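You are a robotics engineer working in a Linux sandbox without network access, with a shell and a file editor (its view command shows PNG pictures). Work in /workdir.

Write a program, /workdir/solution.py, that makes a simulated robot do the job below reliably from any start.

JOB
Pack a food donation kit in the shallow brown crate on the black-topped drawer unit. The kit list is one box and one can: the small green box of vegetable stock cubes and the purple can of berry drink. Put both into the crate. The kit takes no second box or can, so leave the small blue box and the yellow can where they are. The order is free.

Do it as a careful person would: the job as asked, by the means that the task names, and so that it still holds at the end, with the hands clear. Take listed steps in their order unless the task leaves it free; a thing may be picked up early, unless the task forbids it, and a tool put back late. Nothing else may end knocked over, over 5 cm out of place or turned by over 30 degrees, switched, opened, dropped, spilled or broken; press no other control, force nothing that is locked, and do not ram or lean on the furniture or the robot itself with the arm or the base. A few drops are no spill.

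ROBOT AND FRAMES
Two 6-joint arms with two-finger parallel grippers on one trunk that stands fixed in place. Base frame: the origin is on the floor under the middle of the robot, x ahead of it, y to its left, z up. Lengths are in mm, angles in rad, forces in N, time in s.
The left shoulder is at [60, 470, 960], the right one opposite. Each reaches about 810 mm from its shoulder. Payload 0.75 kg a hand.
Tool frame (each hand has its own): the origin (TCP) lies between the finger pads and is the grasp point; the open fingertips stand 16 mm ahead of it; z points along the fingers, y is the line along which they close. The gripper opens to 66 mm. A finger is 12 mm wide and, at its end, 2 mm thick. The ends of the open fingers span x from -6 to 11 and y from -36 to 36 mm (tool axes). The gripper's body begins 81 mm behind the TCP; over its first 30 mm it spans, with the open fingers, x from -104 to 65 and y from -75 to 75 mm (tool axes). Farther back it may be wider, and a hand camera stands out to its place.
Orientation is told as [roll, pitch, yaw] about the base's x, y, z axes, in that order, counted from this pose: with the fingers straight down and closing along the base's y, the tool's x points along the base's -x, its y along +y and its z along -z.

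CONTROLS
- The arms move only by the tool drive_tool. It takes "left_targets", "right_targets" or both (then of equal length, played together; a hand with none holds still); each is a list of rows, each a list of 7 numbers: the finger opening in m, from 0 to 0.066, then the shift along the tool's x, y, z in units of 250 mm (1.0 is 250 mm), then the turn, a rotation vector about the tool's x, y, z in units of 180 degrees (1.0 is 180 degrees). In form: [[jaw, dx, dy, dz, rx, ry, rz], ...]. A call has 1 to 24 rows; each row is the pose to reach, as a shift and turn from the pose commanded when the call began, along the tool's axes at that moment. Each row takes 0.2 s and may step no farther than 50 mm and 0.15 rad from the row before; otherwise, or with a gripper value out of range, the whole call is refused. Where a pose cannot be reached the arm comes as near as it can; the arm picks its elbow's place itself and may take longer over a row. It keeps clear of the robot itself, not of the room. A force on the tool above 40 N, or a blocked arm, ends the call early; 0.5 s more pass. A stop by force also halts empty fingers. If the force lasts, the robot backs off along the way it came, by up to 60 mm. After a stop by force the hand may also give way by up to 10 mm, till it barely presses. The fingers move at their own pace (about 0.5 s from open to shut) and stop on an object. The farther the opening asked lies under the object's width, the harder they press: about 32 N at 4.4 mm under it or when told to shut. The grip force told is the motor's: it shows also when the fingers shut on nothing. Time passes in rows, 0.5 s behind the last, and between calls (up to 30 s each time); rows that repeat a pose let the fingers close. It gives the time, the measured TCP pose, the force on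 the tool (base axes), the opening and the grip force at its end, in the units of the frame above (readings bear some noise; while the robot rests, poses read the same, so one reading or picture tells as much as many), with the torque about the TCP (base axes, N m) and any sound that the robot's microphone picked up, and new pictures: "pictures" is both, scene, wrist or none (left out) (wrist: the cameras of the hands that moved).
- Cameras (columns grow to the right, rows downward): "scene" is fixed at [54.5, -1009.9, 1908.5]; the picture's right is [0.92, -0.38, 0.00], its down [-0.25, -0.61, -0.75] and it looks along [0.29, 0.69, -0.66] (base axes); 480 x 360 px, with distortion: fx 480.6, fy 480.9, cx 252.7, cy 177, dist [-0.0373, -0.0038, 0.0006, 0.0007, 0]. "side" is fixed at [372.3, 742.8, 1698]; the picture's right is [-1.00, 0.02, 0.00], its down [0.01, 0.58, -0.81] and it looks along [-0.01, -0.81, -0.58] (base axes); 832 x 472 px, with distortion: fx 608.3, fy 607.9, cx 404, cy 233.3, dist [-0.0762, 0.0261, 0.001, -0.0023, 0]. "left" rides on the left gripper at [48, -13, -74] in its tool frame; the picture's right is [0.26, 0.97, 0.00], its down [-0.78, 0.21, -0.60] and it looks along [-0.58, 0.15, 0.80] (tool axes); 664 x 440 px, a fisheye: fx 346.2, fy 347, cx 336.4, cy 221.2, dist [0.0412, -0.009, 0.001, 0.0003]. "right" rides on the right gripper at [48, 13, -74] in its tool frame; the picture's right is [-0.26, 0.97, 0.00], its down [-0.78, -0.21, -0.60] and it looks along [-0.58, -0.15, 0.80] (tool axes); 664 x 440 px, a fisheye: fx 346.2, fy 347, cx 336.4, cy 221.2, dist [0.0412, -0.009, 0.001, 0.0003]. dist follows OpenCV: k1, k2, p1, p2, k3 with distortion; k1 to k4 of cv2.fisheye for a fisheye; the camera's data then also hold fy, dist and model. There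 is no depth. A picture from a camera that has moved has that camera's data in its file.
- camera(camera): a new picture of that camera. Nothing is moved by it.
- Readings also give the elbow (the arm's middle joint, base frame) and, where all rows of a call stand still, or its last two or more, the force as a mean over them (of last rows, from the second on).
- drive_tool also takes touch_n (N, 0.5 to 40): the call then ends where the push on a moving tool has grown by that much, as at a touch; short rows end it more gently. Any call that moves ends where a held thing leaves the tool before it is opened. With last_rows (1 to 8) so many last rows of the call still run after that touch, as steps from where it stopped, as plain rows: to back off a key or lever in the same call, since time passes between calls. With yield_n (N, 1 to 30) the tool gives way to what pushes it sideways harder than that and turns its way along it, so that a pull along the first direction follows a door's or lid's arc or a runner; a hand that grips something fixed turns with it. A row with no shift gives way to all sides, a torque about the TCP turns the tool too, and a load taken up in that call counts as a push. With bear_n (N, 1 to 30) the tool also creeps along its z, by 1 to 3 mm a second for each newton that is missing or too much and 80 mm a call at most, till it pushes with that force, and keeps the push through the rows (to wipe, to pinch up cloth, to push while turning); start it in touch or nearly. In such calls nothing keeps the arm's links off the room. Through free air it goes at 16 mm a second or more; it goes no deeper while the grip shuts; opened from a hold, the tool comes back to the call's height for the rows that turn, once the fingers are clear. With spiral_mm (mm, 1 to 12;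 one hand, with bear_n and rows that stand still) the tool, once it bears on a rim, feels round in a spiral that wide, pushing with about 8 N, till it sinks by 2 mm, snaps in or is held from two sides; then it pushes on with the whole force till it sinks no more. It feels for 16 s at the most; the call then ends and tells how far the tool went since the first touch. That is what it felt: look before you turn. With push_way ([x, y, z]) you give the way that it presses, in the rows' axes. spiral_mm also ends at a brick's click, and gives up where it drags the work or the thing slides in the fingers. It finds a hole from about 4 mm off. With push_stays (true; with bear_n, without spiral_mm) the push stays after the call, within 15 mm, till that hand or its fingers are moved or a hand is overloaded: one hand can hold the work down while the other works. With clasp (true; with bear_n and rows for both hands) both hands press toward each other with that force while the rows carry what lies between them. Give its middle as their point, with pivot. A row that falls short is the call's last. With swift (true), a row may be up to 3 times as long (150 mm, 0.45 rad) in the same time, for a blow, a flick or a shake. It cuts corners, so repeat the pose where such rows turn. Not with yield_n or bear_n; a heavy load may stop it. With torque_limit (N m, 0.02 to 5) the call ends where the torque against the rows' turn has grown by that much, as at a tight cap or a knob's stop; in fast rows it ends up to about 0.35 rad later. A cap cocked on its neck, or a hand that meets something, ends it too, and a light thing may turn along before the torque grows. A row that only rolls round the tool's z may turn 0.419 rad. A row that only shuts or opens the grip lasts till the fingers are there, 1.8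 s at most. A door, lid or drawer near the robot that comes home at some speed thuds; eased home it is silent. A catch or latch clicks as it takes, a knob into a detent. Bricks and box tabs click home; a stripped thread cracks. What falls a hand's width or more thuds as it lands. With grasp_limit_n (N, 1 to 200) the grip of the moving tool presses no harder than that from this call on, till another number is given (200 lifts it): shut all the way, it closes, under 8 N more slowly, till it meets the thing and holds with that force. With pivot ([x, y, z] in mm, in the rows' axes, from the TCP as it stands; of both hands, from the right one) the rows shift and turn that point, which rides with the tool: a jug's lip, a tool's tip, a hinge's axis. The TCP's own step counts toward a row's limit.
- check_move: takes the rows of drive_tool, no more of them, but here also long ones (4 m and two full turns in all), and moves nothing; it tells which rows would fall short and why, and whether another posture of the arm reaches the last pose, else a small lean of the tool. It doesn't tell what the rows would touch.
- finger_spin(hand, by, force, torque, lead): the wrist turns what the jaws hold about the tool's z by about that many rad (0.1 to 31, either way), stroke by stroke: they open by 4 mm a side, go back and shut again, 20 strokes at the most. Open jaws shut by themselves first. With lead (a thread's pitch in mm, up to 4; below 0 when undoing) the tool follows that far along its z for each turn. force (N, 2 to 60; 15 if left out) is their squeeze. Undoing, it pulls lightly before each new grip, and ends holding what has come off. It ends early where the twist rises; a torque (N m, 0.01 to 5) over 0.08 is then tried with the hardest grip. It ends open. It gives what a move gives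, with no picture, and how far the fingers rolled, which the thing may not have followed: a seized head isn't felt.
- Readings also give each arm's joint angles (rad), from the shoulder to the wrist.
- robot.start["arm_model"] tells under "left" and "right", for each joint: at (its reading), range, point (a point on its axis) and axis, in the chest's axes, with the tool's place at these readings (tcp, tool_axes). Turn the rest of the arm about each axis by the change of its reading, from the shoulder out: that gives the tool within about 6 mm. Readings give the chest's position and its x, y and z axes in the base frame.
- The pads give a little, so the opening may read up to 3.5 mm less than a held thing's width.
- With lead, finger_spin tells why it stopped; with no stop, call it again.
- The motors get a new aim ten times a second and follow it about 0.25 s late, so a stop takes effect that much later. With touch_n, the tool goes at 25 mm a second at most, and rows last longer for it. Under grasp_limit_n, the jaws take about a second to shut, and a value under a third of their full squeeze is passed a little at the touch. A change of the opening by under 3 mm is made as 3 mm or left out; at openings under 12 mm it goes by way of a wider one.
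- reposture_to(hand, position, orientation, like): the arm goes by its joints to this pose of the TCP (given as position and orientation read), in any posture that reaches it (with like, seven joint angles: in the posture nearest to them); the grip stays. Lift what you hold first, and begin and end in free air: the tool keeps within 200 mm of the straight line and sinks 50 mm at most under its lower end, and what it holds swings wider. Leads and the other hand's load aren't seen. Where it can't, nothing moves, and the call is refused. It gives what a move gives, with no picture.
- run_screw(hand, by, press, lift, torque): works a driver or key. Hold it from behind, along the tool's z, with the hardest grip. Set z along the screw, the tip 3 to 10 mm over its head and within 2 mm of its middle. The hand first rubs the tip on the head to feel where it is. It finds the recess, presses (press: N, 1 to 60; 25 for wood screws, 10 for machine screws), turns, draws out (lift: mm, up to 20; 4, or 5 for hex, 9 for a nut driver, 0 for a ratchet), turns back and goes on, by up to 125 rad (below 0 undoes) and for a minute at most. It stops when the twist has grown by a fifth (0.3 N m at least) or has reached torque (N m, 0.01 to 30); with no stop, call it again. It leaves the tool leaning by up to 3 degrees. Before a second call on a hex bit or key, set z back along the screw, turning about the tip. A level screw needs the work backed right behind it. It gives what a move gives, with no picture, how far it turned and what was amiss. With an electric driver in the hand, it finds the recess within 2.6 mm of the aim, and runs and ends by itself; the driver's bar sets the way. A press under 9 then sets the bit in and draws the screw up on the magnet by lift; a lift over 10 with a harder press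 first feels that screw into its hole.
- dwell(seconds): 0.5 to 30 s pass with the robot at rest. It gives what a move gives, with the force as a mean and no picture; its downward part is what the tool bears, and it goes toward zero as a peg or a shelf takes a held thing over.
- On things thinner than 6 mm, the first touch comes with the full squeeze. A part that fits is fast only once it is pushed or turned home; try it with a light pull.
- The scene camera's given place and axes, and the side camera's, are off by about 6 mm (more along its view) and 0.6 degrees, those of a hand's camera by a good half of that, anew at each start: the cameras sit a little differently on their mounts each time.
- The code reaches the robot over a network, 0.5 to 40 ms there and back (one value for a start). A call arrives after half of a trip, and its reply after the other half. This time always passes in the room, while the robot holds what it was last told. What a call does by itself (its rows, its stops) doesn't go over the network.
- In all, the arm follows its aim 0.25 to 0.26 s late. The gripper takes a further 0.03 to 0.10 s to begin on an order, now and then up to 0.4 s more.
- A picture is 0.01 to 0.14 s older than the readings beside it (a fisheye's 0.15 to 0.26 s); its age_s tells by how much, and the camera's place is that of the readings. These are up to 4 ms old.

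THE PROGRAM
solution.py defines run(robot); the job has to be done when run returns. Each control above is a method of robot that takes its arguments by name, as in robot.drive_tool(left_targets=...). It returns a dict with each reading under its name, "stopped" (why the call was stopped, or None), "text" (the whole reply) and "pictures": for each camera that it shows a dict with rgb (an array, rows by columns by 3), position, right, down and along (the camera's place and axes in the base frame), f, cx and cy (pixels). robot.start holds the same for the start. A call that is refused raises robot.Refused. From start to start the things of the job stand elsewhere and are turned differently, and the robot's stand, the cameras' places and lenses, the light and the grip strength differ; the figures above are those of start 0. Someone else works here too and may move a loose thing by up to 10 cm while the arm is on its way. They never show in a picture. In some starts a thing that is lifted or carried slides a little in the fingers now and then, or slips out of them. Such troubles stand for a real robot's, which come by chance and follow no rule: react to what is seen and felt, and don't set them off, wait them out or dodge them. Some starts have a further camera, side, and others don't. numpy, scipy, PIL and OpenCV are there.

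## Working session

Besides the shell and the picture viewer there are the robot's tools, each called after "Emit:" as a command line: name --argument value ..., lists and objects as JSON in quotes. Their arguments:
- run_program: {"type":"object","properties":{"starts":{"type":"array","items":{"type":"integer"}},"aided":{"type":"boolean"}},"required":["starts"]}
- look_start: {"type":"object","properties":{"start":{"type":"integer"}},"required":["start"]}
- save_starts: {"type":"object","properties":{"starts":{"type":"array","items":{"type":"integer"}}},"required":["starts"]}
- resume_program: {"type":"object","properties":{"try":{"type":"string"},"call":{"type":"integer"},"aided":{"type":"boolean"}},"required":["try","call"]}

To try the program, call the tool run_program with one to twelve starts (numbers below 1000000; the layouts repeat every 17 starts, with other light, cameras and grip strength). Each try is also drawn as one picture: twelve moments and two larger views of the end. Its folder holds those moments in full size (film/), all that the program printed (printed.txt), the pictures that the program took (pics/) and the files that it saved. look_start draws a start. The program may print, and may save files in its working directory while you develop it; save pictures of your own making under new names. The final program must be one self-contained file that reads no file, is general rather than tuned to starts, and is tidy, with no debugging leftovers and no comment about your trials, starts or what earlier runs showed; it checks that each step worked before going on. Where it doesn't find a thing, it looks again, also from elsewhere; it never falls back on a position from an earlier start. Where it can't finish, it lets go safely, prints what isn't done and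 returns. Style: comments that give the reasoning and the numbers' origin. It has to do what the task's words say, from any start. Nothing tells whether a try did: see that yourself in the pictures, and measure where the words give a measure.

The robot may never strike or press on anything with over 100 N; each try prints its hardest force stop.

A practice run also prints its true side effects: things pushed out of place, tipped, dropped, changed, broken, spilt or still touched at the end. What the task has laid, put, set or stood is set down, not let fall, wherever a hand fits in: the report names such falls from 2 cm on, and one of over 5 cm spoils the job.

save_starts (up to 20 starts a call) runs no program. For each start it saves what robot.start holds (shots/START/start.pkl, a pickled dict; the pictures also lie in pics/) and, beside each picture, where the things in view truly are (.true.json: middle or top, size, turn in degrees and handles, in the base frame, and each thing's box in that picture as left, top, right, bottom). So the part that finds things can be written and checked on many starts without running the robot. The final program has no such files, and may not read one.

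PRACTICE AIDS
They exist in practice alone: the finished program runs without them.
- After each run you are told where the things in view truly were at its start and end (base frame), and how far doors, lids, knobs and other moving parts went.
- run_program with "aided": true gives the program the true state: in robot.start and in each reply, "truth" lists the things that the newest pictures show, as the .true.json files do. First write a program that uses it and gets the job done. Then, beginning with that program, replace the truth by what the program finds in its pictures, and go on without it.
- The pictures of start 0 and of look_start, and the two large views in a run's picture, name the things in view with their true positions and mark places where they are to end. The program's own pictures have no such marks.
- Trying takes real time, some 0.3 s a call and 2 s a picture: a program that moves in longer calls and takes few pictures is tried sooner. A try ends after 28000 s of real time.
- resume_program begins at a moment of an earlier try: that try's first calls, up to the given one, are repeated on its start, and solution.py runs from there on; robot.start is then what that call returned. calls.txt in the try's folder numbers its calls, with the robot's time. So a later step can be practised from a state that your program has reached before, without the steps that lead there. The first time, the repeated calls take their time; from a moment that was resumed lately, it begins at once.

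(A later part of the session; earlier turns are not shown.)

```bash
cd /workdir; ls; ls dev runs; cat dev/p0_head.py; cat dev/p1_see.py
```

```text
dev
pics
runs
shots
solution.py
start0
dev:
a.txt
b.txt
bad.py
base.py
c.png
crop.py
geo.py
m1.png
m2.png
m3.png
mont.py
o1.py
o2.py
o3.py
o4.py
o5.py
o6.py
p0_head.py
p1_see.py
p2_kin.py
summ.py
t.png
t1.py
t2.py
t3.py
tile.py

runs:
002_start0
003_start0
006_start15
006_start16
006_start3
006_start5
006_start6
006_start7
"""Pack the purple can and the green stock cube box into the brown crate.

Seeing: the five things have known shapes and distinct colours, so their
outlines are fitted to the pictures.  The same fit estimates how far every
camera and hand truly lies from its reading, which puts fingers and things in
one frame.

Acting: the crate lies beyond the reach of a hand that points straight down, so
each thing is taken and set down with the hand leaning outward.  The can is as
wide as the open fingers; they are centred on its narrower lid by the hand
camera and slid down over the neck, because a grip on the sloping neck would
squeeze it out.

Units are mm, rad and N, in the base frame unless said otherwise.
"""
import itertools

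import cv2
import numpy as np

DEG = np.pi / 180
UP = np.array([0.0, 0.0, 1.0])

# The room and the things, as measured; these are the same wherever things stand.
TOP_Z = 905.0                       # the drawer unit's top
CRATE_SIZE = (250.0, 400.0, 70.0)
CRATE_FLOOR = 7.0                   # thickness of its floor
BOX_SIZE = (70.0, 30.0, 50.0)
CAN_RADIUS, CAN_HEIGHT = 33.0, 115.0
THINGS = ("crate", "purple", "green", "yellow", "blue")
HANDS = ("left", "right")

# Per colour: middle and half width of its hue (degrees), its usual saturation
# and its usual chroma, measured in white-balanced pictures.  The glossy top
# mirrors each thing in the same hue, but with a third of the chroma.
COLOURS = {"crate": (29, 9, 0.65, 0.20), "purple": (270, 26, 0.40, 0.20), "green": (131, 24, 0.38, 0.18),
           "yellow": (51, 11, 0.42, 0.34), "blue": (216, 12, 0.52, 0.26)}


# ---------------------------------------------------------------- geometry

def rot(vector):
    return cv2.Rodrigues(np.asarray(vector, float))[0]


def rot_vector(matrix):
    return cv2.Rodrigues(np.ascontiguousarray(matrix, float))[0].ravel()


def unit(v):
    return v / (np.linalg.norm(v, axis=-1, keepdims=True) + 1e-12)


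def wrap(angle, period=2 * np.pi):
    return (angle + period / 2) % period - period / 2


def tool_axes(heading, lean, roll=0.0):
    """Fingers leaning from straight down toward the heading, closing level."""
    return rot(heading * UP) @ rot([0, -lean, 0]) @ rot([roll, 0, 0]) @ np.diag([-1.0, 1.0, -1.0])


def read_pose(reply, hand):
    roll, pitch, yaw = reply[hand + "_orientation"]
    return np.array(reply[hand + "_position"], float), tool_axes(yaw, -pitch, roll)


class Shape:
    """A convex body lofted through rings of points, with its foot at z = 0.

    paint tells for the lower cap, each band between rings and the upper cap
    whether it has the thing's colour (1), has not (0) or has it in part (-1).
    """

    def __init__(self, rings, paint, cell, turn=np.eye(3), shift=(0, 0, 0)):
        rings = np.asarray(rings, float) @ turn.T + shift
        count, n = rings.shape[:2]
        self.corners = rings.reshape(-1, 3)
        self.middle = (self.corners.min(0) + self.corners.max(0)) / 2
        self.half = (self.corners.max(0) - self.corners.min(0)) / 2
        faces = [rings[0]] + [rings[[i, i, i + 1, i + 1], [j, (j + 1) % n, (j + 1) % n, j]]
                              for i in range(count - 1) for j in range(n)] + [rings[-1]]
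        self.paint = np.array([paint[0], *np.repeat(paint[1:-1], n), paint[-1]])
        self.centres = np.array([f.mean(0) for f in faces])
        normals = unit(np.array([np.cross(f - f.mean(0), np.roll(f, 1, 0) - f.mean(0)).sum(0) for f in faces]))
        self.normals = normals * np.sign(((self.centres - self.middle) * normals).sum(1))[:, None]

        # Outline points: spread along every edge, each with its two faces.
        def band(i, j):
            return 0 if i < 0 else len(faces) - 1 if i == count - 1 else 1 + i * n + j % n
        edges = [(rings[i, j], rings[i, (j + 1) % n], band(i - 1, j), band(i, j))
                 for i in range(count) for j in range(n)]
        edges += [(rings[i, j], rings[i + 1, j], band(i, j - 1), band(i, j))
                  for i in range(count - 1) for j in range(n)]
        rows = [(a + (b - a) * t, unit(b - a), (f, g))
                for a, b, f, g in edges for t in self.cells(b - a, cell / 2)]
        self.edge_points, self.edge_ways, self.edge_faces = map(np.array, zip(*rows))

        # Surface points of the coloured faces, each with the area that it stands for.
        rows = []
        for k in np.flatnonzero(self.paint == 1):
            ring = faces[k]
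            quads = [ring[[i, i + 1, -i - 2, -i - 1]] for i in range(len(ring) // 2 - 1)]
            for a, b, c, d in quads:
                us, vs = self.cells((b - a + c - d) / 2, cell), self.cells((d - a + c - b) / 2, cell)
                for u, v in itertools.product(us, vs):
                    near, far = a + (b - a) * u, d + (c - d) * u
                    area = np.linalg.norm(np.cross(far - near, (b - a) * (1 - v) + (c - d) * v))
                    rows.append((near + (far - near) * v, self.normals[k], area / len(us) / len(vs)))
        self.skin_points, self.skin_normals, self.skin_areas = map(np.array, zip(*rows))

    @staticmethod
    def cells(span, size):
        count = max(1, round(np.linalg.norm(span) / size))
        return (np.arange(count) + 0.5) / count

    def outline(self, eye):
        """The points where the colour ends as seen from eye, with the edges'
        directions and a direction into the colour."""
        facing = (unit(eye - self.centres) * self.normals).sum(1) > 0
        shown = (facing & (self.paint == 1))[self.edge_faces]
        doubtful = (facing & (self.paint == -1))[self.edge_faces].any(1)
        keep = (shown[:, 0] != shown[:, 1]) & ~doubtful
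        face = np.where(shown[keep, 0], self.edge_faces[keep, 0], self.edge_faces[keep, 1])
        points = self.edge_points[keep]
        return points, self.edge_ways[keep], unit(self.centres[face] - points)


def oblong(x0, x1, y0, y1, z, chamfer=0.0):
    c = chamfer
    corners = [(x1, y0), (x1, y1), (x0, y1), (x0, y0)] if not c else [
        (x1 - c, y0), (x1, y0 + c), (x1, y1 - c), (x1 - c, y1),
        (x0 + c, y1), (x0, y1 - c), (x0, y0 + c), (x0 + c, y0)]
    return [(x, y, z) for x, y in corners]


def block(length, width, height, cell, chamfer=0.0):
    rings = [oblong(-length / 2, length / 2, -width / 2, width / 2, z, chamfer) for z in (0, height)]
    return Shape(rings, [1, 1, 1], cell)


# The can's profile as (radius, height), measured in close-up pictures: foot,
# wavy lower end of the print, print, silver band, coloured neck, silver rim.
CAN_PROFILE = [(27, 0), (33, 8), (33, 34), (33, 96), (31.5, 103), (28, 110), (27, 115)]
CAN_PAINT = [0, 0, -1, 1, 0, 1, 0, 0]


def can(lying):
    angles = np.arange(28) * 2 * np.pi / 28
    rings = [np.c_[r * np.cos(angles), r * np.sin(angles), z + 0 * angles] for r, z in CAN_PROFILE]
    if lying:
        return Shape(rings, CAN_PAINT, 16, rot([0, np.pi / 2, 0]), (-CAN_HEIGHT / 2, 0, CAN_RADIUS))
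    return Shape(rings, CAN_PAINT, 16)


# The ways in which each thing can rest, the usual one first.  The fingers
# always close across a shape's y.
STANDING_CAN, LYING_CAN = can(False), can(True)
BOXES = [block(*np.take(BOX_SIZE, order), 12) for order in ((0, 1, 2), (0, 2, 1), (2, 1, 0))]
SHAPES = {"crate": [block(*CRATE_SIZE, 36, chamfer=9)], "purple": [STANDING_CAN, LYING_CAN],
          "green": BOXES, "yellow": [STANDING_CAN], "blue": BOXES[:1]}

# A finger in the tool frame, y counted from its pad: (x from, x to, y from,
# y to, z) at its tip and where its straight outline ends in the hand's picture.
FINGER = [(-5.0, 7.0, 0.0, 2.0, 16.0), (-22.0, 22.0, 0.0, 22.0, -30.0)]
FINGER_SHAPE = Shape([oblong(*ring) for ring in FINGER], [1, 1, 1], 6)


# ------------------------------------------------------------------ seeing

def colour_maps(rgb):
    """Per colour, how strongly each pixel shows it."""
    image = cv2.GaussianBlur(np.asarray(rgb, np.float32), (0, 0), 0.7) / 255
    # White balance: most of a kitchen is grey, so make the nearly grey pixels grey.
    sample = image[::4, ::4].reshape(-1, 3)
    sample = sample[(sample.max(1) > 0.12) & (sample.max(1) < 0.96)]
    gain = np.ones(3, np.float32)
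    for limit in (0.3, 0.2, 0.15):
        grey = sample * gain
        grey = grey[np.ptp(grey, axis=1) < limit * grey.max(1)]
        if len(grey) > 200:
            gain = np.clip(gain / np.median(grey / grey.mean(1, keepdims=True), axis=0), 0.75, 1.3)
    # Burnt-out pixels have lost their cast already.
    burnt = np.clip((image.min(2, keepdims=True) - 0.8) / 0.15, 0, 1)
    hue, saturation, value = cv2.split(cv2.cvtColor(image * (gain + (1 - gain) * burnt), cv2.COLOR_RGB2HSV))
    chroma = saturation * value
    maps = {"finger": np.clip(1 - value - chroma, 0, 1),
            "pale": np.clip((value - 2 * chroma - 0.25) / 0.15, 0, 1)}
    for name, (middle, width, usual_saturation, usual_chroma) in COLOURS.items():
        fit = np.clip(3 - 2 * np.abs(wrap(hue - middle, 360)) / width, 0, 1)
        fit *= np.clip((saturation / usual_saturation - 0.3) / 0.3, 0, 1)
        maps[name] = fit * np.minimum(chroma / usual_chroma, 1.0 if name == "crate" else 1.6)
    return maps


class View:
    """One picture with its lens, its colour maps and the reading of its place."""

    def __init__(self, name, picture, readings):
        self.name = name
        self.lens = {key: value for key, value in picture.items() if key != "rgb"}
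        self.maps = colour_maps(picture["rgb"])
        self.size = self.maps["crate"].shape
        self.position = np.array(picture["position"], float)
        self.axes = np.array([picture[key] for key in ("right", "down", "along")], float).T
        self.readings = readings
        self.hidden = np.zeros(self.size, np.uint8)
        if name in HANDS:
            self.tool = read_pose(readings, name)
            self.jaw = readings[name + "_grip_width"]

    def votes(self, name):
        """Per pixel, from 1 where it has the thing's colour to -0.7 where it hasn't.
        Pale pixels say little: they may be a label, or the fridge in the way."""
        colour = np.clip((self.maps[name] - 0.35) / 0.4, 0, 1)
        against = 0.7 * (1 - 0.85 * self.maps["pale"]) * (1 - self.hidden)
        return (colour - against * (1 - colour)).astype(np.float32)

    def pixels(self, points):
        """Where points given in the camera's axes appear; far outside if they don't."""
        lens = self.lens
        k = [*lens.get("dist", ()), 0, 0, 0, 0, 0]
        x, y, z = np.moveaxis(points, -1, 0)
        if lens.get("model") == "fisheye":
            radius = np.hypot(x, y) + 1e-9
            angle = np.arctan2(radius, z)
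            s = angle * angle
            scale = angle * (1 + s * (k[0] + s * (k[1] + s * (k[2] + s * k[3])))) / radius
            u, v = x * scale, y * scale
        else:
            a, b = x / np.maximum(z, 1), y / np.maximum(z, 1)
            s = np.minimum(a * a + b * b, 1.5)      # the polynomial folds back beyond the picture
            scale = 1 + s * (k[0] + s * (k[1] + s * k[4]))
            u = a * scale + 2 * k[2] * a * b + k[3] * (s + 2 * a * a)
            v = b * scale + 2 * k[3] * a * b + k[2] * (s + 2 * b * b)
        return np.stack([u * lens["f"] + lens["cx"], v * lens.get("fy", lens["f"]) + lens["cy"]], -1)

    def rays(self, pixels):
        """The inverse of pixels, as directions in the camera's axes."""
        lens = self.lens
        flat = (pixels - [lens["cx"], lens["cy"]]) / lens["f"]
        for _ in range(6):
            radius = np.linalg.norm(flat, axis=1, keepdims=True) + 1e-9
            angle = radius if lens.get("model") == "fisheye" else np.arctan(radius)
            rays = np.hstack([flat / radius * np.sin(angle), np.cos(angle)])
            flat = flat + (pixels - self.pixels(rays)) / lens["f"]
        return rays

    def sample(self, image, pixels, outside):
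        flat = np.clip(pixels, -99, 9999).astype(np.float32).reshape(-1, pixels.shape[-2], 2)
        parts = [cv2.remap(image, flat[i:i + 30000], None, cv2.INTER_LINEAR, borderValue=outside)
                 for i in range(0, len(flat), 30000)]
        return np.vstack(parts).reshape(pixels.shape[:-1])

    def cover(self, mask, points, grow):
        """Paint the convex body with these corners (camera's axes) into mask."""
        points = points[points[:, 2] > 0.2 * np.linalg.norm(points, axis=1)]
        if len(points) < 3:
            return
        ring = unit(points[cv2.convexHull((points[:, :2] / points[:, 2:]).astype(np.float32),
                                          returnPoints=False)[:, 0]])
        ring = np.linspace(ring, np.roll(ring, -1, 0), 6, axis=1).reshape(-1, 3)
        polygon = [np.clip(self.pixels(ring), -3000, 3000).astype(np.int32)]
        cv2.fillPoly(mask, polygon, 1)
        cv2.polylines(mask, polygon, True, 1, 2 * grow)


class Scene:
    """What is believed about the things and the cameras, kept as a Kalman filter.

    A thing's state is x, y, the height of its foot and its turn.  A fixed
    camera's is its shift and turn from its reading, a hand's the same in its
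    own axes, and a mount's the shift of the hand's camera on that hand.
    """

    def __init__(self):
        # The spreads are those told for the cameras and the arms' readings.
        spreads = {name: [40, 40, 1, 25 * DEG] for name in THINGS}
        spreads.update({name: [7] * 3 + [0.6 * DEG] * 3 for name in ("scene", "side")})
        spreads.update({hand: [5] * 3 + [3 * DEG] * 3 for hand in HANDS})
        spreads.update({hand + " mount": [2] * 3 for hand in HANDS})
        self.spreads = spreads
        ends = np.cumsum([len(s) for s in spreads.values()])
        self.index = {name: np.arange(end - len(s), end) for (name, s), end in zip(spreads.items(), ends)}
        self.x = np.zeros(ends[-1])
        self.cov = np.diag(np.concatenate(list(spreads.values())) ** 2)
        self.shape = {}                 # the things found so far, and how they rest
        self.evidence = {}              # per thing and camera, how much of it the last look showed
        self.last_joints = {}
        self.held = None

    # -- poses

    def put(self, name, shape, state, spread=None):
        i = self.index[name]
        self.shape[name] = shape
        self.x[i] = state
        self.cov[i, :] = self.cov[:, i] = 0
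        self.cov[i, i] = np.square(spread or self.spreads[name])

    def state(self, name):
        return self.x[self.index[name]].copy()

    def thing_pose(self, name, x=None):
        state = (self.x if x is None else x)[self.index[name]]
        return state[:3], rot(state[3] * UP)

    def true_tool(self, hand, reading, x=None):
        error = (self.x if x is None else x)[self.index[hand]]
        position, axes = reading
        return position + axes @ error[:3], axes @ rot(error[3:])

    def camera_pose(self, view, x=None):
        x = self.x if x is None else x
        if view.name not in HANDS:
            error = x[self.index[view.name]]
            return view.position + error[:3], rot(error[3:]) @ view.axes
        read_at, read_axes = view.tool
        at, axes = self.true_tool(view.name, view.tool, x)
        mount = (view.position - read_at) @ read_axes + x[self.index[view.name + " mount"]]
        return at + axes @ mount, axes @ read_axes.T @ view.axes

    def to_camera(self, view, name, x=None):
        """Matrix and offset that take a body's own points into the camera's axes."""
        eye, axes = self.camera_pose(view, x)
        if name in THINGS:
            at, turn = self.thing_pose(name, x)
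        else:                           # a finger; its name is the sign of its y
            at, turn = self.true_tool(view.name, view.tool, x)
            turn = turn * [1, name, 1]
            at = at + turn[:, 1] * view.jaw / 2
        return turn.T @ axes, (at - eye) @ axes

    def seen_from(self, view, name, points):
        matrix, offset = self.to_camera(view, name)
        return points @ matrix + offset

    # -- what hides what

    def mask_robot(self, view):
        view.hidden[:] = 0
        if view.name in HANDS:
            # The fingers' roots fill the picture's lower corners.
            root = oblong(-28, 28, 0, 42, -36) + oblong(-28, 22, 0, 42, -70)
            for sign in (-1, 1):
                points = np.vstack([FINGER_SHAPE.corners, root])
                view.cover(view.hidden, self.seen_from(view, sign, points), 7)
            return
        eye, axes = self.camera_pose(view)
        cube = np.array(oblong(-1, 1, -1, 1, -1) + oblong(-1, 1, -1, 1, 1), float)
        for hand in HANDS:
            at, turn = read_pose(view.readings, hand)
            elbow, wrist = np.array(view.readings[hand + "_elbow"]), at - WRIST_TO_TCP * turn[:, 2]
            parts = [np.vstack([a + 28 * cube, b + 28 * cube]) for a, b in ((SHOULDER[hand], elbow), (elbow, wrist))]
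            parts += [at + np.array(part) @ turn.T for part in (
                oblong(-35, 35, -70, 70, -60) + oblong(-30, 30, -40, 40, -200) + oblong(-6, 6, -36, 36, 16),
                oblong(-104, 0, -25, 25, -85) + oblong(-104, 0, -25, 25, -135))]
            for part in parts:
                view.cover(view.hidden, (part - eye) @ axes, 1)

    def mask_for(self, view, name):
        """The pixels in which the robot or a nearer thing may hide this thing."""
        mask = view.hidden.copy()
        depth = {n: np.linalg.norm(self.seen_from(view, n, s.middle)) for n, s in self.shape.items()}
        for other, shape in self.shape.items():
            if other == name:
                continue
            if other != "crate":
                if name == "crate" or depth[other] < depth[name]:
                    view.cover(mask, self.seen_from(view, other, shape.corners), 3)
                continue
            # Each of the crate's walls hides a thing that stands behind it.
            at, turn = self.thing_pose("crate")
            ends = (np.array([self.camera_pose(view)[0], self.thing_pose(name)[0]]) - at) @ turn
            for axis in (0, 1):
                for sign in (-1, 1):
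                    if np.prod(sign * ends[:, axis] - shape.half[axis]) < 0:
                        wall = shape.corners[sign * shape.corners[:, axis] > shape.half[axis] - 12]
                        view.cover(mask, self.seen_from(view, "crate", wall), 2)
        return mask

    # -- finding things anywhere

    def support(self, views, name, shape, states):
        """Per view and trial state, the share of the thing that shows its colour
        there, less the share that shows another."""
        cos, sin = np.cos(states[:, 3]), np.sin(states[:, 3])
        turns = np.stack([cos, sin, 0 * cos, -sin, cos, 0 * cos, 0 * cos, 0 * cos, 1 + 0 * cos], 1).reshape(-1, 3, 3)
        points = shape.skin_points @ turns + states[:, None, :3]
        normals = shape.skin_normals @ turns
        shares = []
        for view in views:
            eye, axes = self.camera_pose(view)
            values = view.sample(view.votes(name), view.pixels((points - eye) @ axes), 0)
            areas = np.maximum((unit(eye - points) * normals).sum(2), 0) * shape.skin_areas
            # A convex body shows a quarter of its surface on average.
            shares.append((areas * values).sum(1) / (shape.skin_areas.sum() / 4))
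        return np.array(shares)

    def patches(self, views, name):
        """The places on the top to which patches of the thing's colour point."""
        shape, places = SHAPES[name][0], []
        for view in views:
            eye, axes = self.camera_pose(view)
            found = cv2.morphologyEx((view.maps[name] > 0.55).astype(np.uint8), cv2.MORPH_CLOSE, np.ones((5, 5)))
            _, _, stats, middles = cv2.connectedComponentsWithStats(found)
            largest = 1 + np.argsort(-stats[1:, cv2.CC_STAT_AREA])[:6]
            for ray, area in zip(view.rays(middles[largest]) @ axes.T, stats[largest, cv2.CC_STAT_AREA]):
                distance = (TOP_Z + 1.2 * shape.middle[2] - eye[2]) / min(ray[2], -1e-3)
                share = area * (distance / view.lens["f"]) ** 2 / (shape.skin_areas.sum() / 4)
                place = (eye + distance * ray)[:2]
                if distance > 0 and 0.06 < share < 4 and self.plausible(name, place):
                    places.append(place)
        return [p for i, p in enumerate(places) if all(np.linalg.norm(p - q) > 15 for q in places[:i])]

    def plausible(self, name, place):
        """Ahead of the robot, near an arm, and on the same 600 mm top as the crate."""
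        if place[0] < 100 or min(np.linalg.norm(place - s[:2]) for s in SHOULDER.values()) > 950:
            return False
        return name == "crate" or "crate" not in self.shape or np.linalg.norm(place - self.state("crate")[:2]) < 580

    def foot_height(self, name, places):
        inside = self.inset(places) > 0 if name != "crate" and "crate" in self.shape else 0 * places[..., 0]
        return TOP_Z + CRATE_FLOOR * inside

    def inset(self, places):
        """How far places lie inside the crate's outline."""
        at, turn = self.thing_pose("crate")
        return (np.array(CRATE_SIZE[:2]) / 2 - np.abs((places[..., :2] - at[:2]) @ turn[:2, :2])).min(-1)

    def search(self, views, name):
        """The best supported way for the thing to stand: (support, shape, state)."""
        best = (-np.inf, None, None)
        places = self.patches(views, name)
        # A patch's middle is off by up to a third of a partly hidden thing's size.
        step = 40.0 if name == "crate" else 14.0
        for rank, shape in enumerate(SHAPES[name] if places else ()):
            period = 0 if shape is STANDING_CAN else 2 * np.pi if shape is LYING_CAN else np.pi
            turns = np.arange(0, period, 30 * DEG) if period else [0.0]
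            trials = np.array([(x + i * step, y + j * step, 0, turn) for x, y in places for turn in turns
                               for i in range(-2, 3) for j in range(-2, 3)])
            for scale in (0.5, 0.25, 0.125, 0):
                trials[:, 2] = self.foot_height(name, trials)
                scores = self.support(views, name, shape, trials).sum(0)
                state = trials[scores.argmax()]
                trials = state + scale * np.array([(i * step, j * step, 0, k * 30 * DEG) for i in (-1, 0, 1)
                                                   for j in (-1, 0, 1) for k in ((-1, 0, 1) if period else (0,))])
            # A thing counts as fallen over only if that fits clearly better.
            score = scores.max() * (0.88 if rank else 1)
            if score > best[0]:
                best = (score, shape, state)
        return best

    # -- fitting outlines

    def edge_rows(self, view, name, mask, shrink):
        """Compare one body's outline with one picture.  Gives the state's indices
        that it depends on, the Jacobian, the offsets found (px) and their weights."""
        finger = name not in THINGS
        shape = FINGER_SHAPE if finger else self.shape[name]
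        matrix, offset = self.to_camera(view, name)
        points, ways, inward = shape.outline(-offset @ matrix.T)
        if finger:                      # its root is no outline
            points, ways, inward = (a[points[:, 2] > FINGER[-1][-1] + 1] for a in (points, ways, inward))
        pixels, ahead, inside = (view.pixels(p @ matrix + offset) for p in (points, points + ways, points + inward))
        normals = unit(ahead - pixels) @ [[0, 1], [-1, 0]]
        normals *= -np.sign(((inside - pixels) * normals).sum(1, keepdims=True))
        keep = view.sample(mask.astype(np.float32), pixels[None], 1)[0] == 0 if len(points) else []
        if np.sum(keep) < 4:
            return None
        points, pixels, normals = points[keep], pixels[keep], normals[keep]

        owners = [] if finger else [name, view.name]
        columns = np.concatenate([self.index[n] for n in owners + [view.name + " mount"] if n in self.index])
        jacobian = np.empty((len(points), len(columns)))
        for c, column in enumerate(columns):
            nudged = self.x.copy()
            nudged[column] += 1e-4
            m, o = self.to_camera(view, name, nudged)
            jacobian[:, c] = ((view.pixels(points @ m + o) - pixels) * normals).sum(1) / 1e-4

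        # Search along each normal, as far as the outline's place is in doubt,
        # for the strongest step out of the colour.
        doubt = np.sqrt(np.median((jacobian @ self.cov[np.ix_(columns, columns)] * jacobian).sum(1)))
        px_per_mm = view.lens["f"] / np.linalg.norm(points @ matrix + offset, axis=1)
        reach = int(max(np.clip(2.5 * doubt, 5, 45) * shrink, 4 + np.median(px_per_mm)))
        steps = np.arange(-reach - 4, reach + 5)
        lines = pixels[:, None] + steps[:, None] * normals[:, None]
        profile = view.sample(view.maps["finger" if finger else name], lines, 0)
        blind = view.sample(mask.astype(np.float32), lines, 1) > 0
        windows = np.lib.stride_tricks.sliding_window_view
        drop = windows(profile, 7, 1) @ (np.array([1, 2, 2, 0, -2, -2, -1]) / 5)
        drop[windows(blind, 7, 1).any(2)] = np.nan
        before, here, after = drop[:, :-2], drop[:, 1:-1], drop[:, 2:]
        peaks = np.where((here >= before) & (here > after), here, 0)
        pick = (peaks * np.exp(-0.7 * (steps[4:-4] / reach) ** 2)).argmax(1)
        row = np.arange(len(points))
        good = peaks[row, pick] > (0.1 if finger else 0.25)
        if good.sum() < 4:
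            return None
        before, here, after = (a[row, pick][good] for a in (before, here, after))
        found = steps[4:-4][pick][good] + 0.5 * (after - before) / (2 * here - before - after)

        # An edge is good to a pixel plus the shape's own error.  Neighbours err
        # together, so a whole outline counts as no more than 16 points.
        noise = np.hypot(1.0, (2.5 if name == "crate" else 0.5) * px_per_mm[good])
        outlier = 1 + (found / np.maximum(1.5 * noise, reach / 3)) ** 2
        weights = min(1, 16 / len(points)) / (noise ** 2 + (reach / 4) ** 2 * (shrink > 0)) / outlier ** 2
        return columns, jacobian[good], found, weights

    def fit(self, views):
        """One update of the filter: wide searches first, then narrower ones."""
        prior, information = self.x.copy(), np.linalg.inv(self.cov)
        for shrink in (1, 1, 0.6, 0.6, 0.35, 0.2, 0, 0):
            hessian, gradient = information.copy(), information @ (prior - self.x)
            for view in views:
                self.mask_robot(view)
                bodies = [(name, self.mask_for(view, name)) for name in self.shape]
                if view.name in HANDS and view.jaw > 60 and not self.held:
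                    bodies += [(sign, 0 * view.hidden) for sign in (-1, 1)]
                for name, mask in bodies:
                    rows = self.edge_rows(view, name, mask, shrink)
                    if rows:
                        columns, jacobian, found, weights = rows
                        hessian[np.ix_(columns, columns)] += jacobian.T * weights @ jacobian
                        gradient[columns] += jacobian.T * weights @ found
            self.x = self.x + np.linalg.solve(hessian, gradient)
        self.cov = np.linalg.inv(hessian)

    def loosen(self, views):
        """Allow for what may have changed since the last look."""
        def add(name, spread):
            self.cov[self.index[name], self.index[name]] += np.square(spread)
        for name in self.shape:         # nudges too small for the search to notice
            add(name, [2.5, 2.5, 0, 1.5 * DEG if name == "crate" else 4 * DEG])
        for view in views:
            if view.name in HANDS:      # play in the joints, and sag that changes with posture
                joints = np.array(view.readings[view.name + "_joint angles"])
                moved = min(np.linalg.norm(joints - self.last_joints.get(view.name, joints)), 1.5)
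                self.last_joints[view.name] = joints
                add(view.name, [1 + 3 * moved] * 3 + [(0.4 + moved) * DEG] * 3)

    def update(self, views):
        """Take in pictures of one moment.  A thing that is new, or that fits
        clearly better elsewhere, is put there and the fit is done over."""
        self.loosen(views)
        for group in (THINGS[:1], THINGS[1:]):
            # The crate goes first: it is large enough to be found by cameras
            # that are still degrees off, and then shows how far off they are.
            prior = self.x.copy(), self.cov.copy()
            if group == THINGS[:1]:
                self.fit(views)
                fitted = self.x, self.cov
            else:
                self.x, self.cov = fitted
            moved = []
            for name in group:
                if name == self.held:
                    continue
                score, shape, state = self.search(views, name)
                now = max(self.support(views, name, self.shape[name], self.state(name)[None]).sum(), 0) \
                    if name in self.shape else 0
                if score > 1.25 * now + 0.15:
                    moved.append((name, shape, state))
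            self.x, self.cov = prior
            for name, shape, state in moved:
                self.put(name, shape, state)
            if moved:
                prior = self.x.copy(), self.cov.copy()
                self.fit(views)
                fitted = self.x, self.cov
                self.x, self.cov = prior
        self.x, self.cov = fitted
        for name, shape in self.shape.items():
            shares = self.support(views, name, shape, self.state(name)[None])[:, 0]
            self.evidence[name] = dict(zip((view.name for view in views), shares))
```

```bash
cd /workdir; cat dev/p2_kin.py; cat dev/base.py; cat dev/t1.py; cat dev/geo.py; cat dev/tile.py; tail -80 solution.py
```

```text
SHOULDER = {"left": np.array([60.0, 470.0, 960.0]), "right": np.array([60.0, -470.0, 960.0])}
WRIST_TO_TCP = 200.0
import pickle, time, os
import numpy as np, cv2
from scipy.spatial.transform import Rotation as Rot
np.set_printoptions(precision=1, suppress=True, linewidth=200)
DOWN = np.diag([-1.0, 1.0, -1.0])
def rpy_to_R(o): return Rot.from_euler('xyz', o).as_matrix() @ DOWN
def tool_R(heading, tilt):
    return Rot.from_euler('yz', [-tilt, heading]).as_matrix() @ DOWN
LOG=[]
class Arm:
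    def __init__(s, robot, side):
        s.robot=robot; s.side=side; s.jaw=0.066; s.read(robot.start); s.Rc=s.R.copy(); s.pc=s.p.copy()
        s.sh=np.array([60,470 if side=='left' else -470,960.])
    def read(s,r,tag=''):
        s.r=r
        s.p=np.array(r[s.side+'_position'],float); s.R=rpy_to_R(r[s.side+'_orientation'])
        s.w=r[s.side+'_grip_width']; s.F=np.array(r[s.side+'_wrist_force']); s.q=np.array(r[s.side+'_joint angles'])
        LOG.append((tag,r))
    def rel(s,dp,dR,step=40,rstep=0.12,jaw=None,hold=0,tag='',**kw):
        if jaw is not None: s.jaw=jaw
        rv=Rot.from_matrix(dR).as_rotvec()
        n=max(1,int(np.ceil(np.linalg.norm(dp)/step)),int(np.ceil(np.linalg.norm(rv)/rstep)))
        calls=int(np.ceil(n/(24-hold))); n=int(np.ceil(n/calls))
        for c in range(calls):
            a=s.Rc.T@dp/calls/250; b=s.Rc.T@rv/calls/np.pi
            rows=[[s.jaw,*(a*k/n),*(b*k/n)] for k in range(1,n+1)]; rows+= [rows[-1]]*hold
            r=s.robot.drive_tool(**{s.side+'_targets':[[float(v) for v in row] for row in rows]},**kw)
            s.pc=s.pc+dp/calls; s.Rc=Rot.from_rotvec(rv/calls).as_matrix()@s.Rc
            s.read(r,tag)
            if r['stopped']: print('  STOP',r['stopped']); break
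        s.show(tag)
        return r
    def show(s,tag=''):
        print(f"{tag:10s} t={s.r['t']:.1f} p={s.p} lag={s.p-s.pc} rlag={np.degrees(Rot.from_matrix(s.R@s.Rc.T).as_rotvec())} F={s.F} w={s.w} g={s.r[s.side+'_gripper_force']} q={[round(v,2) for v in s.q.tolist()]}")
    def go(s,p,R,it=1,**kw):
        for i in range(it):
            r=s.rel(np.array(p)-s.p,R@s.R.T,**kw)
            if r['stopped'] or (np.linalg.norm(p-s.p)<1.0): break
        return r
    def grip(s,jaw,n=4,**kw): return s.rel(np.zeros(3),np.eye(3),jaw=jaw,hold=n-1,**kw)
    def pic(s,cam=None,tag='pic'):
        r=s.robot.camera(camera=cam or s.side); LOG.append((tag,r)); return r
def things(r): 
    t=r['truth']
    return t['things'] if isinstance(t,dict) else t
def save():
    pickle.dump(LOG,open('log.pkl','wb'))
import sys,time
from geo import load,named,grid,np,cv2
exec(open('p0_head.py').read()+open('p1_see.py').read()+open('p2_kin.py').read())
def overlay(S,v,rgb,sc=1):
    im=cv2.resize(rgb[:,:,::-1].copy(),None,fx=sc,fy=sc,interpolation=cv2.INTER_CUBIC)
    for c in cv2.findContours(v.hidden,cv2.RETR_LIST,cv2.CHAIN_APPROX_NONE)[0]: cv2.polylines(im,[(c*sc).astype(np.int32)],True,(255,128,0),1)
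    for n in list(S.shape)+([-1,1] if v.name in HANDS else []):
        sh=S.shape.get(n,FINGER_SHAPE); m,o=S.to_camera(v,n)
        P=v.pixels(sh.outline(-o@m.T)[0]@m+o)
        for q in P:
            if np.abs(q).max()<2000: cv2.circle(im,tuple((((q+.5)*sc-.5)*16).astype(int)),16,(0,0,255) if n!='crate' else (0,255,255),-1,cv2.LINE_AA,4)
    return im
def errs(S,N):
    out=[]
    for n in THINGS:
        if n not in S.shape: out.append(f'{n[0]}:--------'); continue
        s=S.state(n); t=N[n]; e=s[:2]-t['centre'][:2]
        out.append(f"{n[0]}:{e[0]:4.0f}{e[1]:4.0f}"+('' if n in('purple','yellow') else f"{wrap(s[3]/DEG-t['yaw'],180):4.0f}d")+('' if S.shape[n] is SHAPES[n][0] else '!!')+f"({sum(S.evidence[n].values()):.1f})")
    return ' '.join(out)
if __name__=='__main__':
    ims=[]; cams=sys.argv[1].split(',')
    for s in eval(sys.argv[2]):
        d,T=load(s); N=named(T,d); t0=time.time(); h='left' if s%17==7 else 'right'
        V=[View(c,d['pictures'][c],d) for c in [h if c=='hand' else c for c in cams]]
        S=Scene(); S.update(V)
        e=S.state(h)
        print(f'{s:2d}',errs(S,N),e[:3].round(0),(e[3:]/DEG),S.state(h+' mount'),f'{time.time()-t0:.1f}s')
        ims+=[overlay(S,v,d['pictures'][v.name]['rgb']) for v in V]
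    cv2.imwrite('t.png',grid(ims[:9],3))
import numpy as np, cv2, pickle, json
from scipy.spatial.transform import Rotation as Rot
np.set_printoptions(precision=1, suppress=True, linewidth=200)
DOWN = np.diag([-1.0, 1.0, -1.0])
def rpy_to_R(o): return Rot.from_euler('xyz', o).as_matrix() @ DOWN
def camR(p): return np.array([p['right'],p['down'],p['along']]).T
def proj_c(p,X):
    X=np.atleast_2d(X); d=p['dist']
    if p['model']=='fisheye':
        r=np.hypot(X[:,0],X[:,1])+1e-9; th=np.arctan2(r,X[:,2]); t2=th*th
        td=th*(1+t2*(d[0]+t2*(d[1]+t2*(d[2]+t2*d[3]))))
        x=X[:,0]/r*td; y=X[:,1]/r*td
    else:
        a=X[:,0]/X[:,2]; b=X[:,1]/X[:,2]; r2=a*a+b*b; k=1+r2*(d[0]+r2*(d[1]+r2*d[4]))
        x=a*k+2*d[2]*a*b+d[3]*(r2+2*a*a); y=b*k+d[2]*(r2+2*b*b)+2*d[3]*a*b
    return np.c_[x*p['f']+p['cx'],y*p['fy']+p['cy']]
def proj(p,X): return proj_c(p,(np.atleast_2d(X)-p['position'])@camR(p))
def wire(t):
    c=np.array(t['centre'],float); s=np.array(t['size'])/2; out=[]
    c[2]=t['foot_top_z'][0]+s[2]
    if 'can' in t['name']:
        a=np.linspace(0,2*np.pi,40)
        for r,z in ((27,57.5),(33,41),(33,-50)): out.append(c+np.c_[r*np.cos(a),r*np.sin(a),z+0*a])
        return out
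    R=Rot.from_euler('z',t['yaw'],degrees=True).as_matrix()
    C=[np.array([x,y,z])*s for x in(-1,1) for y in(-1,1) for z in(-1,1)]
    for i in range(8):
        for j in range(i):
            if bin(i^j).count('1')==1: out.append(c+np.linspace(C[i],C[j],12)@R.T)
    return out
def draw(p,things,sc=1,col=(0,255,255)):
    im=cv2.resize(p['rgb'][:,:,::-1].copy(),None,fx=sc,fy=sc,interpolation=cv2.INTER_CUBIC)
    for t in things:
        if 'size' not in t or t['name']=='sticky note': continue
        for w in wire(t):
            cv2.polylines(im,[(((proj(p,w)+.5)*sc-.5)*16).astype(np.int32)],False,col,1,cv2.LINE_AA,4)
    return im
def load(s):
    d=pickle.load(open(f'/workdir/shots/{s}/start.pkl','rb'))
    T={}
    for c in d['pictures']:
        for t in json.load(open(f'/workdir/shots/{s}/pics/000_{c}.true.json'))['things']:
            if 'size' in t and t['name']!='sticky note': T[tuple(t['centre'])]=t
    return d,list(T.values())
def grid(ims,n):
    H=max(i.shape[0] for i in ims);W=max(i.shape[1] for i in ims)
    M=np.zeros((H*((len(ims)+n-1)//n),W*n,3),np.uint8)
    for k,i in enumerate(ims): M[k//n*H:k//n*H+i.shape[0],k%n*W:k%n*W+i.shape[1]]=i
    return M
def named(T,d):
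    """label truth by colour: the wanted ones are identified through the fixed pictures"""
    out={}
    out['crate']=[t for t in T if 'tray' in t['name']][0]
    for nm,(a,b),key in (('can',('purple','yellow'),lambda t:t['centre'][0]),('box',('green','blue'),lambda t:t['centre'][0])):
        L=sorted([t for t in T if nm in t['name']],key=key); out[a],out[b]=L
    return out
import sys, cv2, numpy as np
out=sys.argv[1]; n=int(sys.argv[2]); sc=float(sys.argv[3]); fs=sys.argv[4:]
ims=[]
for f in fs:
    im=cv2.imread(f); im=cv2.resize(im,None,fx=sc,fy=sc,interpolation=cv2.INTER_AREA if sc<1 else cv2.INTER_CUBIC)
    cv2.putText(im,f.split('/')[-1][:-4],(5,15),0,0.5,(0,255,255),1); ims.append(im)
H=max(i.shape[0] for i in ims);W=max(i.shape[1] for i in ims)
M=np.zeros((H*((len(ims)+n-1)//n),W*n,3),np.uint8)
for k,i in enumerate(ims): M[k//n*H:k//n*H+i.shape[0],k%n*W:k%n*W+i.shape[1]]=i
cv2.imwrite(out,M)
import pickle, time, os
import numpy as np, cv2
from scipy.spatial.transform import Rotation as Rot
np.set_printoptions(precision=1, suppress=True, linewidth=200)
DOWN = np.diag([-1.0, 1.0, -1.0])
def rpy_to_R(o): return Rot.from_euler('xyz', o).as_matrix() @ DOWN
def tool_R(heading, tilt):
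    return Rot.from_euler('yz', [-tilt, heading]).as_matrix() @ DOWN
LOG=[]
class Arm:
    def __init__(s, robot, side):
        s.robot=robot; s.side=side; s.jaw=0.066; s.read(robot.start); s.Rc=s.R.copy(); s.pc=s.p.copy()
        s.sh=np.array([60,470 if side=='left' else -470,960.])
    def read(s,r,tag=''):
        s.r=r
        s.p=np.array(r[s.side+'_position'],float); s.R=rpy_to_R(r[s.side+'_orientation'])
        s.w=r[s.side+'_grip_width']; s.F=np.array(r[s.side+'_wrist_force']); s.q=np.array(r[s.side+'_joint angles'])
        LOG.append((tag,r))
    def rel(s,dp,dR,step=40,rstep=0.12,jaw=None,hold=0,tag='',**kw):
        if jaw is not None: s.jaw=jaw
        rv=Rot.from_matrix(dR).as_rotvec()
        n=max(1,int(np.ceil(np.linalg.norm(dp)/step)),int(np.ceil(np.linalg.norm(rv)/rstep)))
        calls=int(np.ceil(n/(24-hold))); n=int(np.ceil(n/calls))
        for c in range(calls):
            a=s.Rc.T@dp/calls/250; b=s.Rc.T@rv/calls/np.pi
            rows=[[s.jaw,*(a*k/n),*(b*k/n)] for k in range(1,n+1)]; rows+= [rows[-1]]*hold
            r=s.robot.drive_tool(**{s.side+'_targets':[[float(v) for v in row] for row in rows]},**kw)
            s.pc=s.pc+dp/calls; s.Rc=Rot.from_rotvec(rv/calls).as_matrix()@s.Rc
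            s.read(r,tag)
            if r['stopped']: print('  STOP',r['stopped']); break
        s.show(tag)
        return r
    def show(s,tag=''):
        print(f"{tag:10s} t={s.r['t']:.1f} p={s.p} lag={s.p-s.pc} rlag={np.degrees(Rot.from_matrix(s.R@s.Rc.T).as_rotvec())} F={s.F} w={s.w} g={s.r[s.side+'_gripper_force']} q={[round(v,2) for v in s.q.tolist()]}")
    def go(s,p,R,it=1,**kw):
        for i in range(it):
            r=s.rel(np.array(p)-s.p,R@s.R.T,**kw)
            if r['stopped'] or (np.linalg.norm(p-s.p)<1.0): break
        return r
    def grip(s,jaw,n=4,**kw): return s.rel(np.zeros(3),np.eye(3),jaw=jaw,hold=n-1,**kw)
    def pic(s,cam=None,tag='pic'):
        r=s.robot.camera(camera=cam or s.side); LOG.append((tag,r)); return r
def things(r): 
    t=r['truth']
    return t['things'] if isinstance(t,dict) else t
def save():
    pickle.dump(LOG,open('log.pkl','wb'))
def run(robot):
    try: go(robot)
    finally: save()
def go(robot):
    T=things(robot.start)
    cr=[t for t in T if 'tray' in t['name']][0]
    a=Arm(robot,'left' if cr['centre'][1]>250 else 'right')
    c=np.array(min([t for t in T if t['name']=='drink can'],key=lambda t:t['centre'][0])['centre']); c[2]=1020
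    b=min([t for t in T if 'box' in t['name']],key=lambda t:t['centre'][0])
    up=np.array([0,0,1.])
    def polar(p): d=(np.array(p)-a.sh)[:2]; return np.hypot(*d),np.arctan2(d[1],d[0])
    def at(r,h,z): return np.array([a.sh[0]+r*np.cos(h),a.sh[1]+r*np.sin(h),z])
    def shot(p,R,tag,it=1,scene=False):
        a.go(p,R,it=it,tag=tag,hold=1); a.pic()
        if scene: a.pic('scene')
    r,h=polar(c); rc,hc=polar(cr['centre'])
    shot(at(max(r-90,250),h,1220),tool_R(h,np.radians(10)),'survey',scene=True)
    R=tool_R(h,np.radians(40)); u=np.array([np.cos(h),np.sin(h),0])
    shot(c-100*R[:,2]+20*up,R,'can100')
    shot(c-45*R[:,2]+20*up,R,'can45',2)
    shot(c+32*up-8*u,R,'can0',2)
    a.go(c+130*up,R)
    shot(at(min(rc-130,480),hc,1180),tool_R(hc,np.radians(25)),'crate1')
    shot(at(min(rc-60,660),hc,1085),tool_R(hc,np.radians(45)),'crate2',scene=True)
    shot(at(min(rc-50,680),hc,1020),tool_R(hc,np.radians(42)),'crate3')
    a.go(at(min(rc-90,620),hc,1120),tool_R(hc,np.radians(45)))
    r,h=polar(b['centre']); hb=h+(np.radians(b['yaw'])-h+np.pi/2)%np.pi-np.pi/2
    R=tool_R(hb,np.radians(28))
    shot(np.array(b['centre'])-170*R[:,2],R,'box',scene=True)
```

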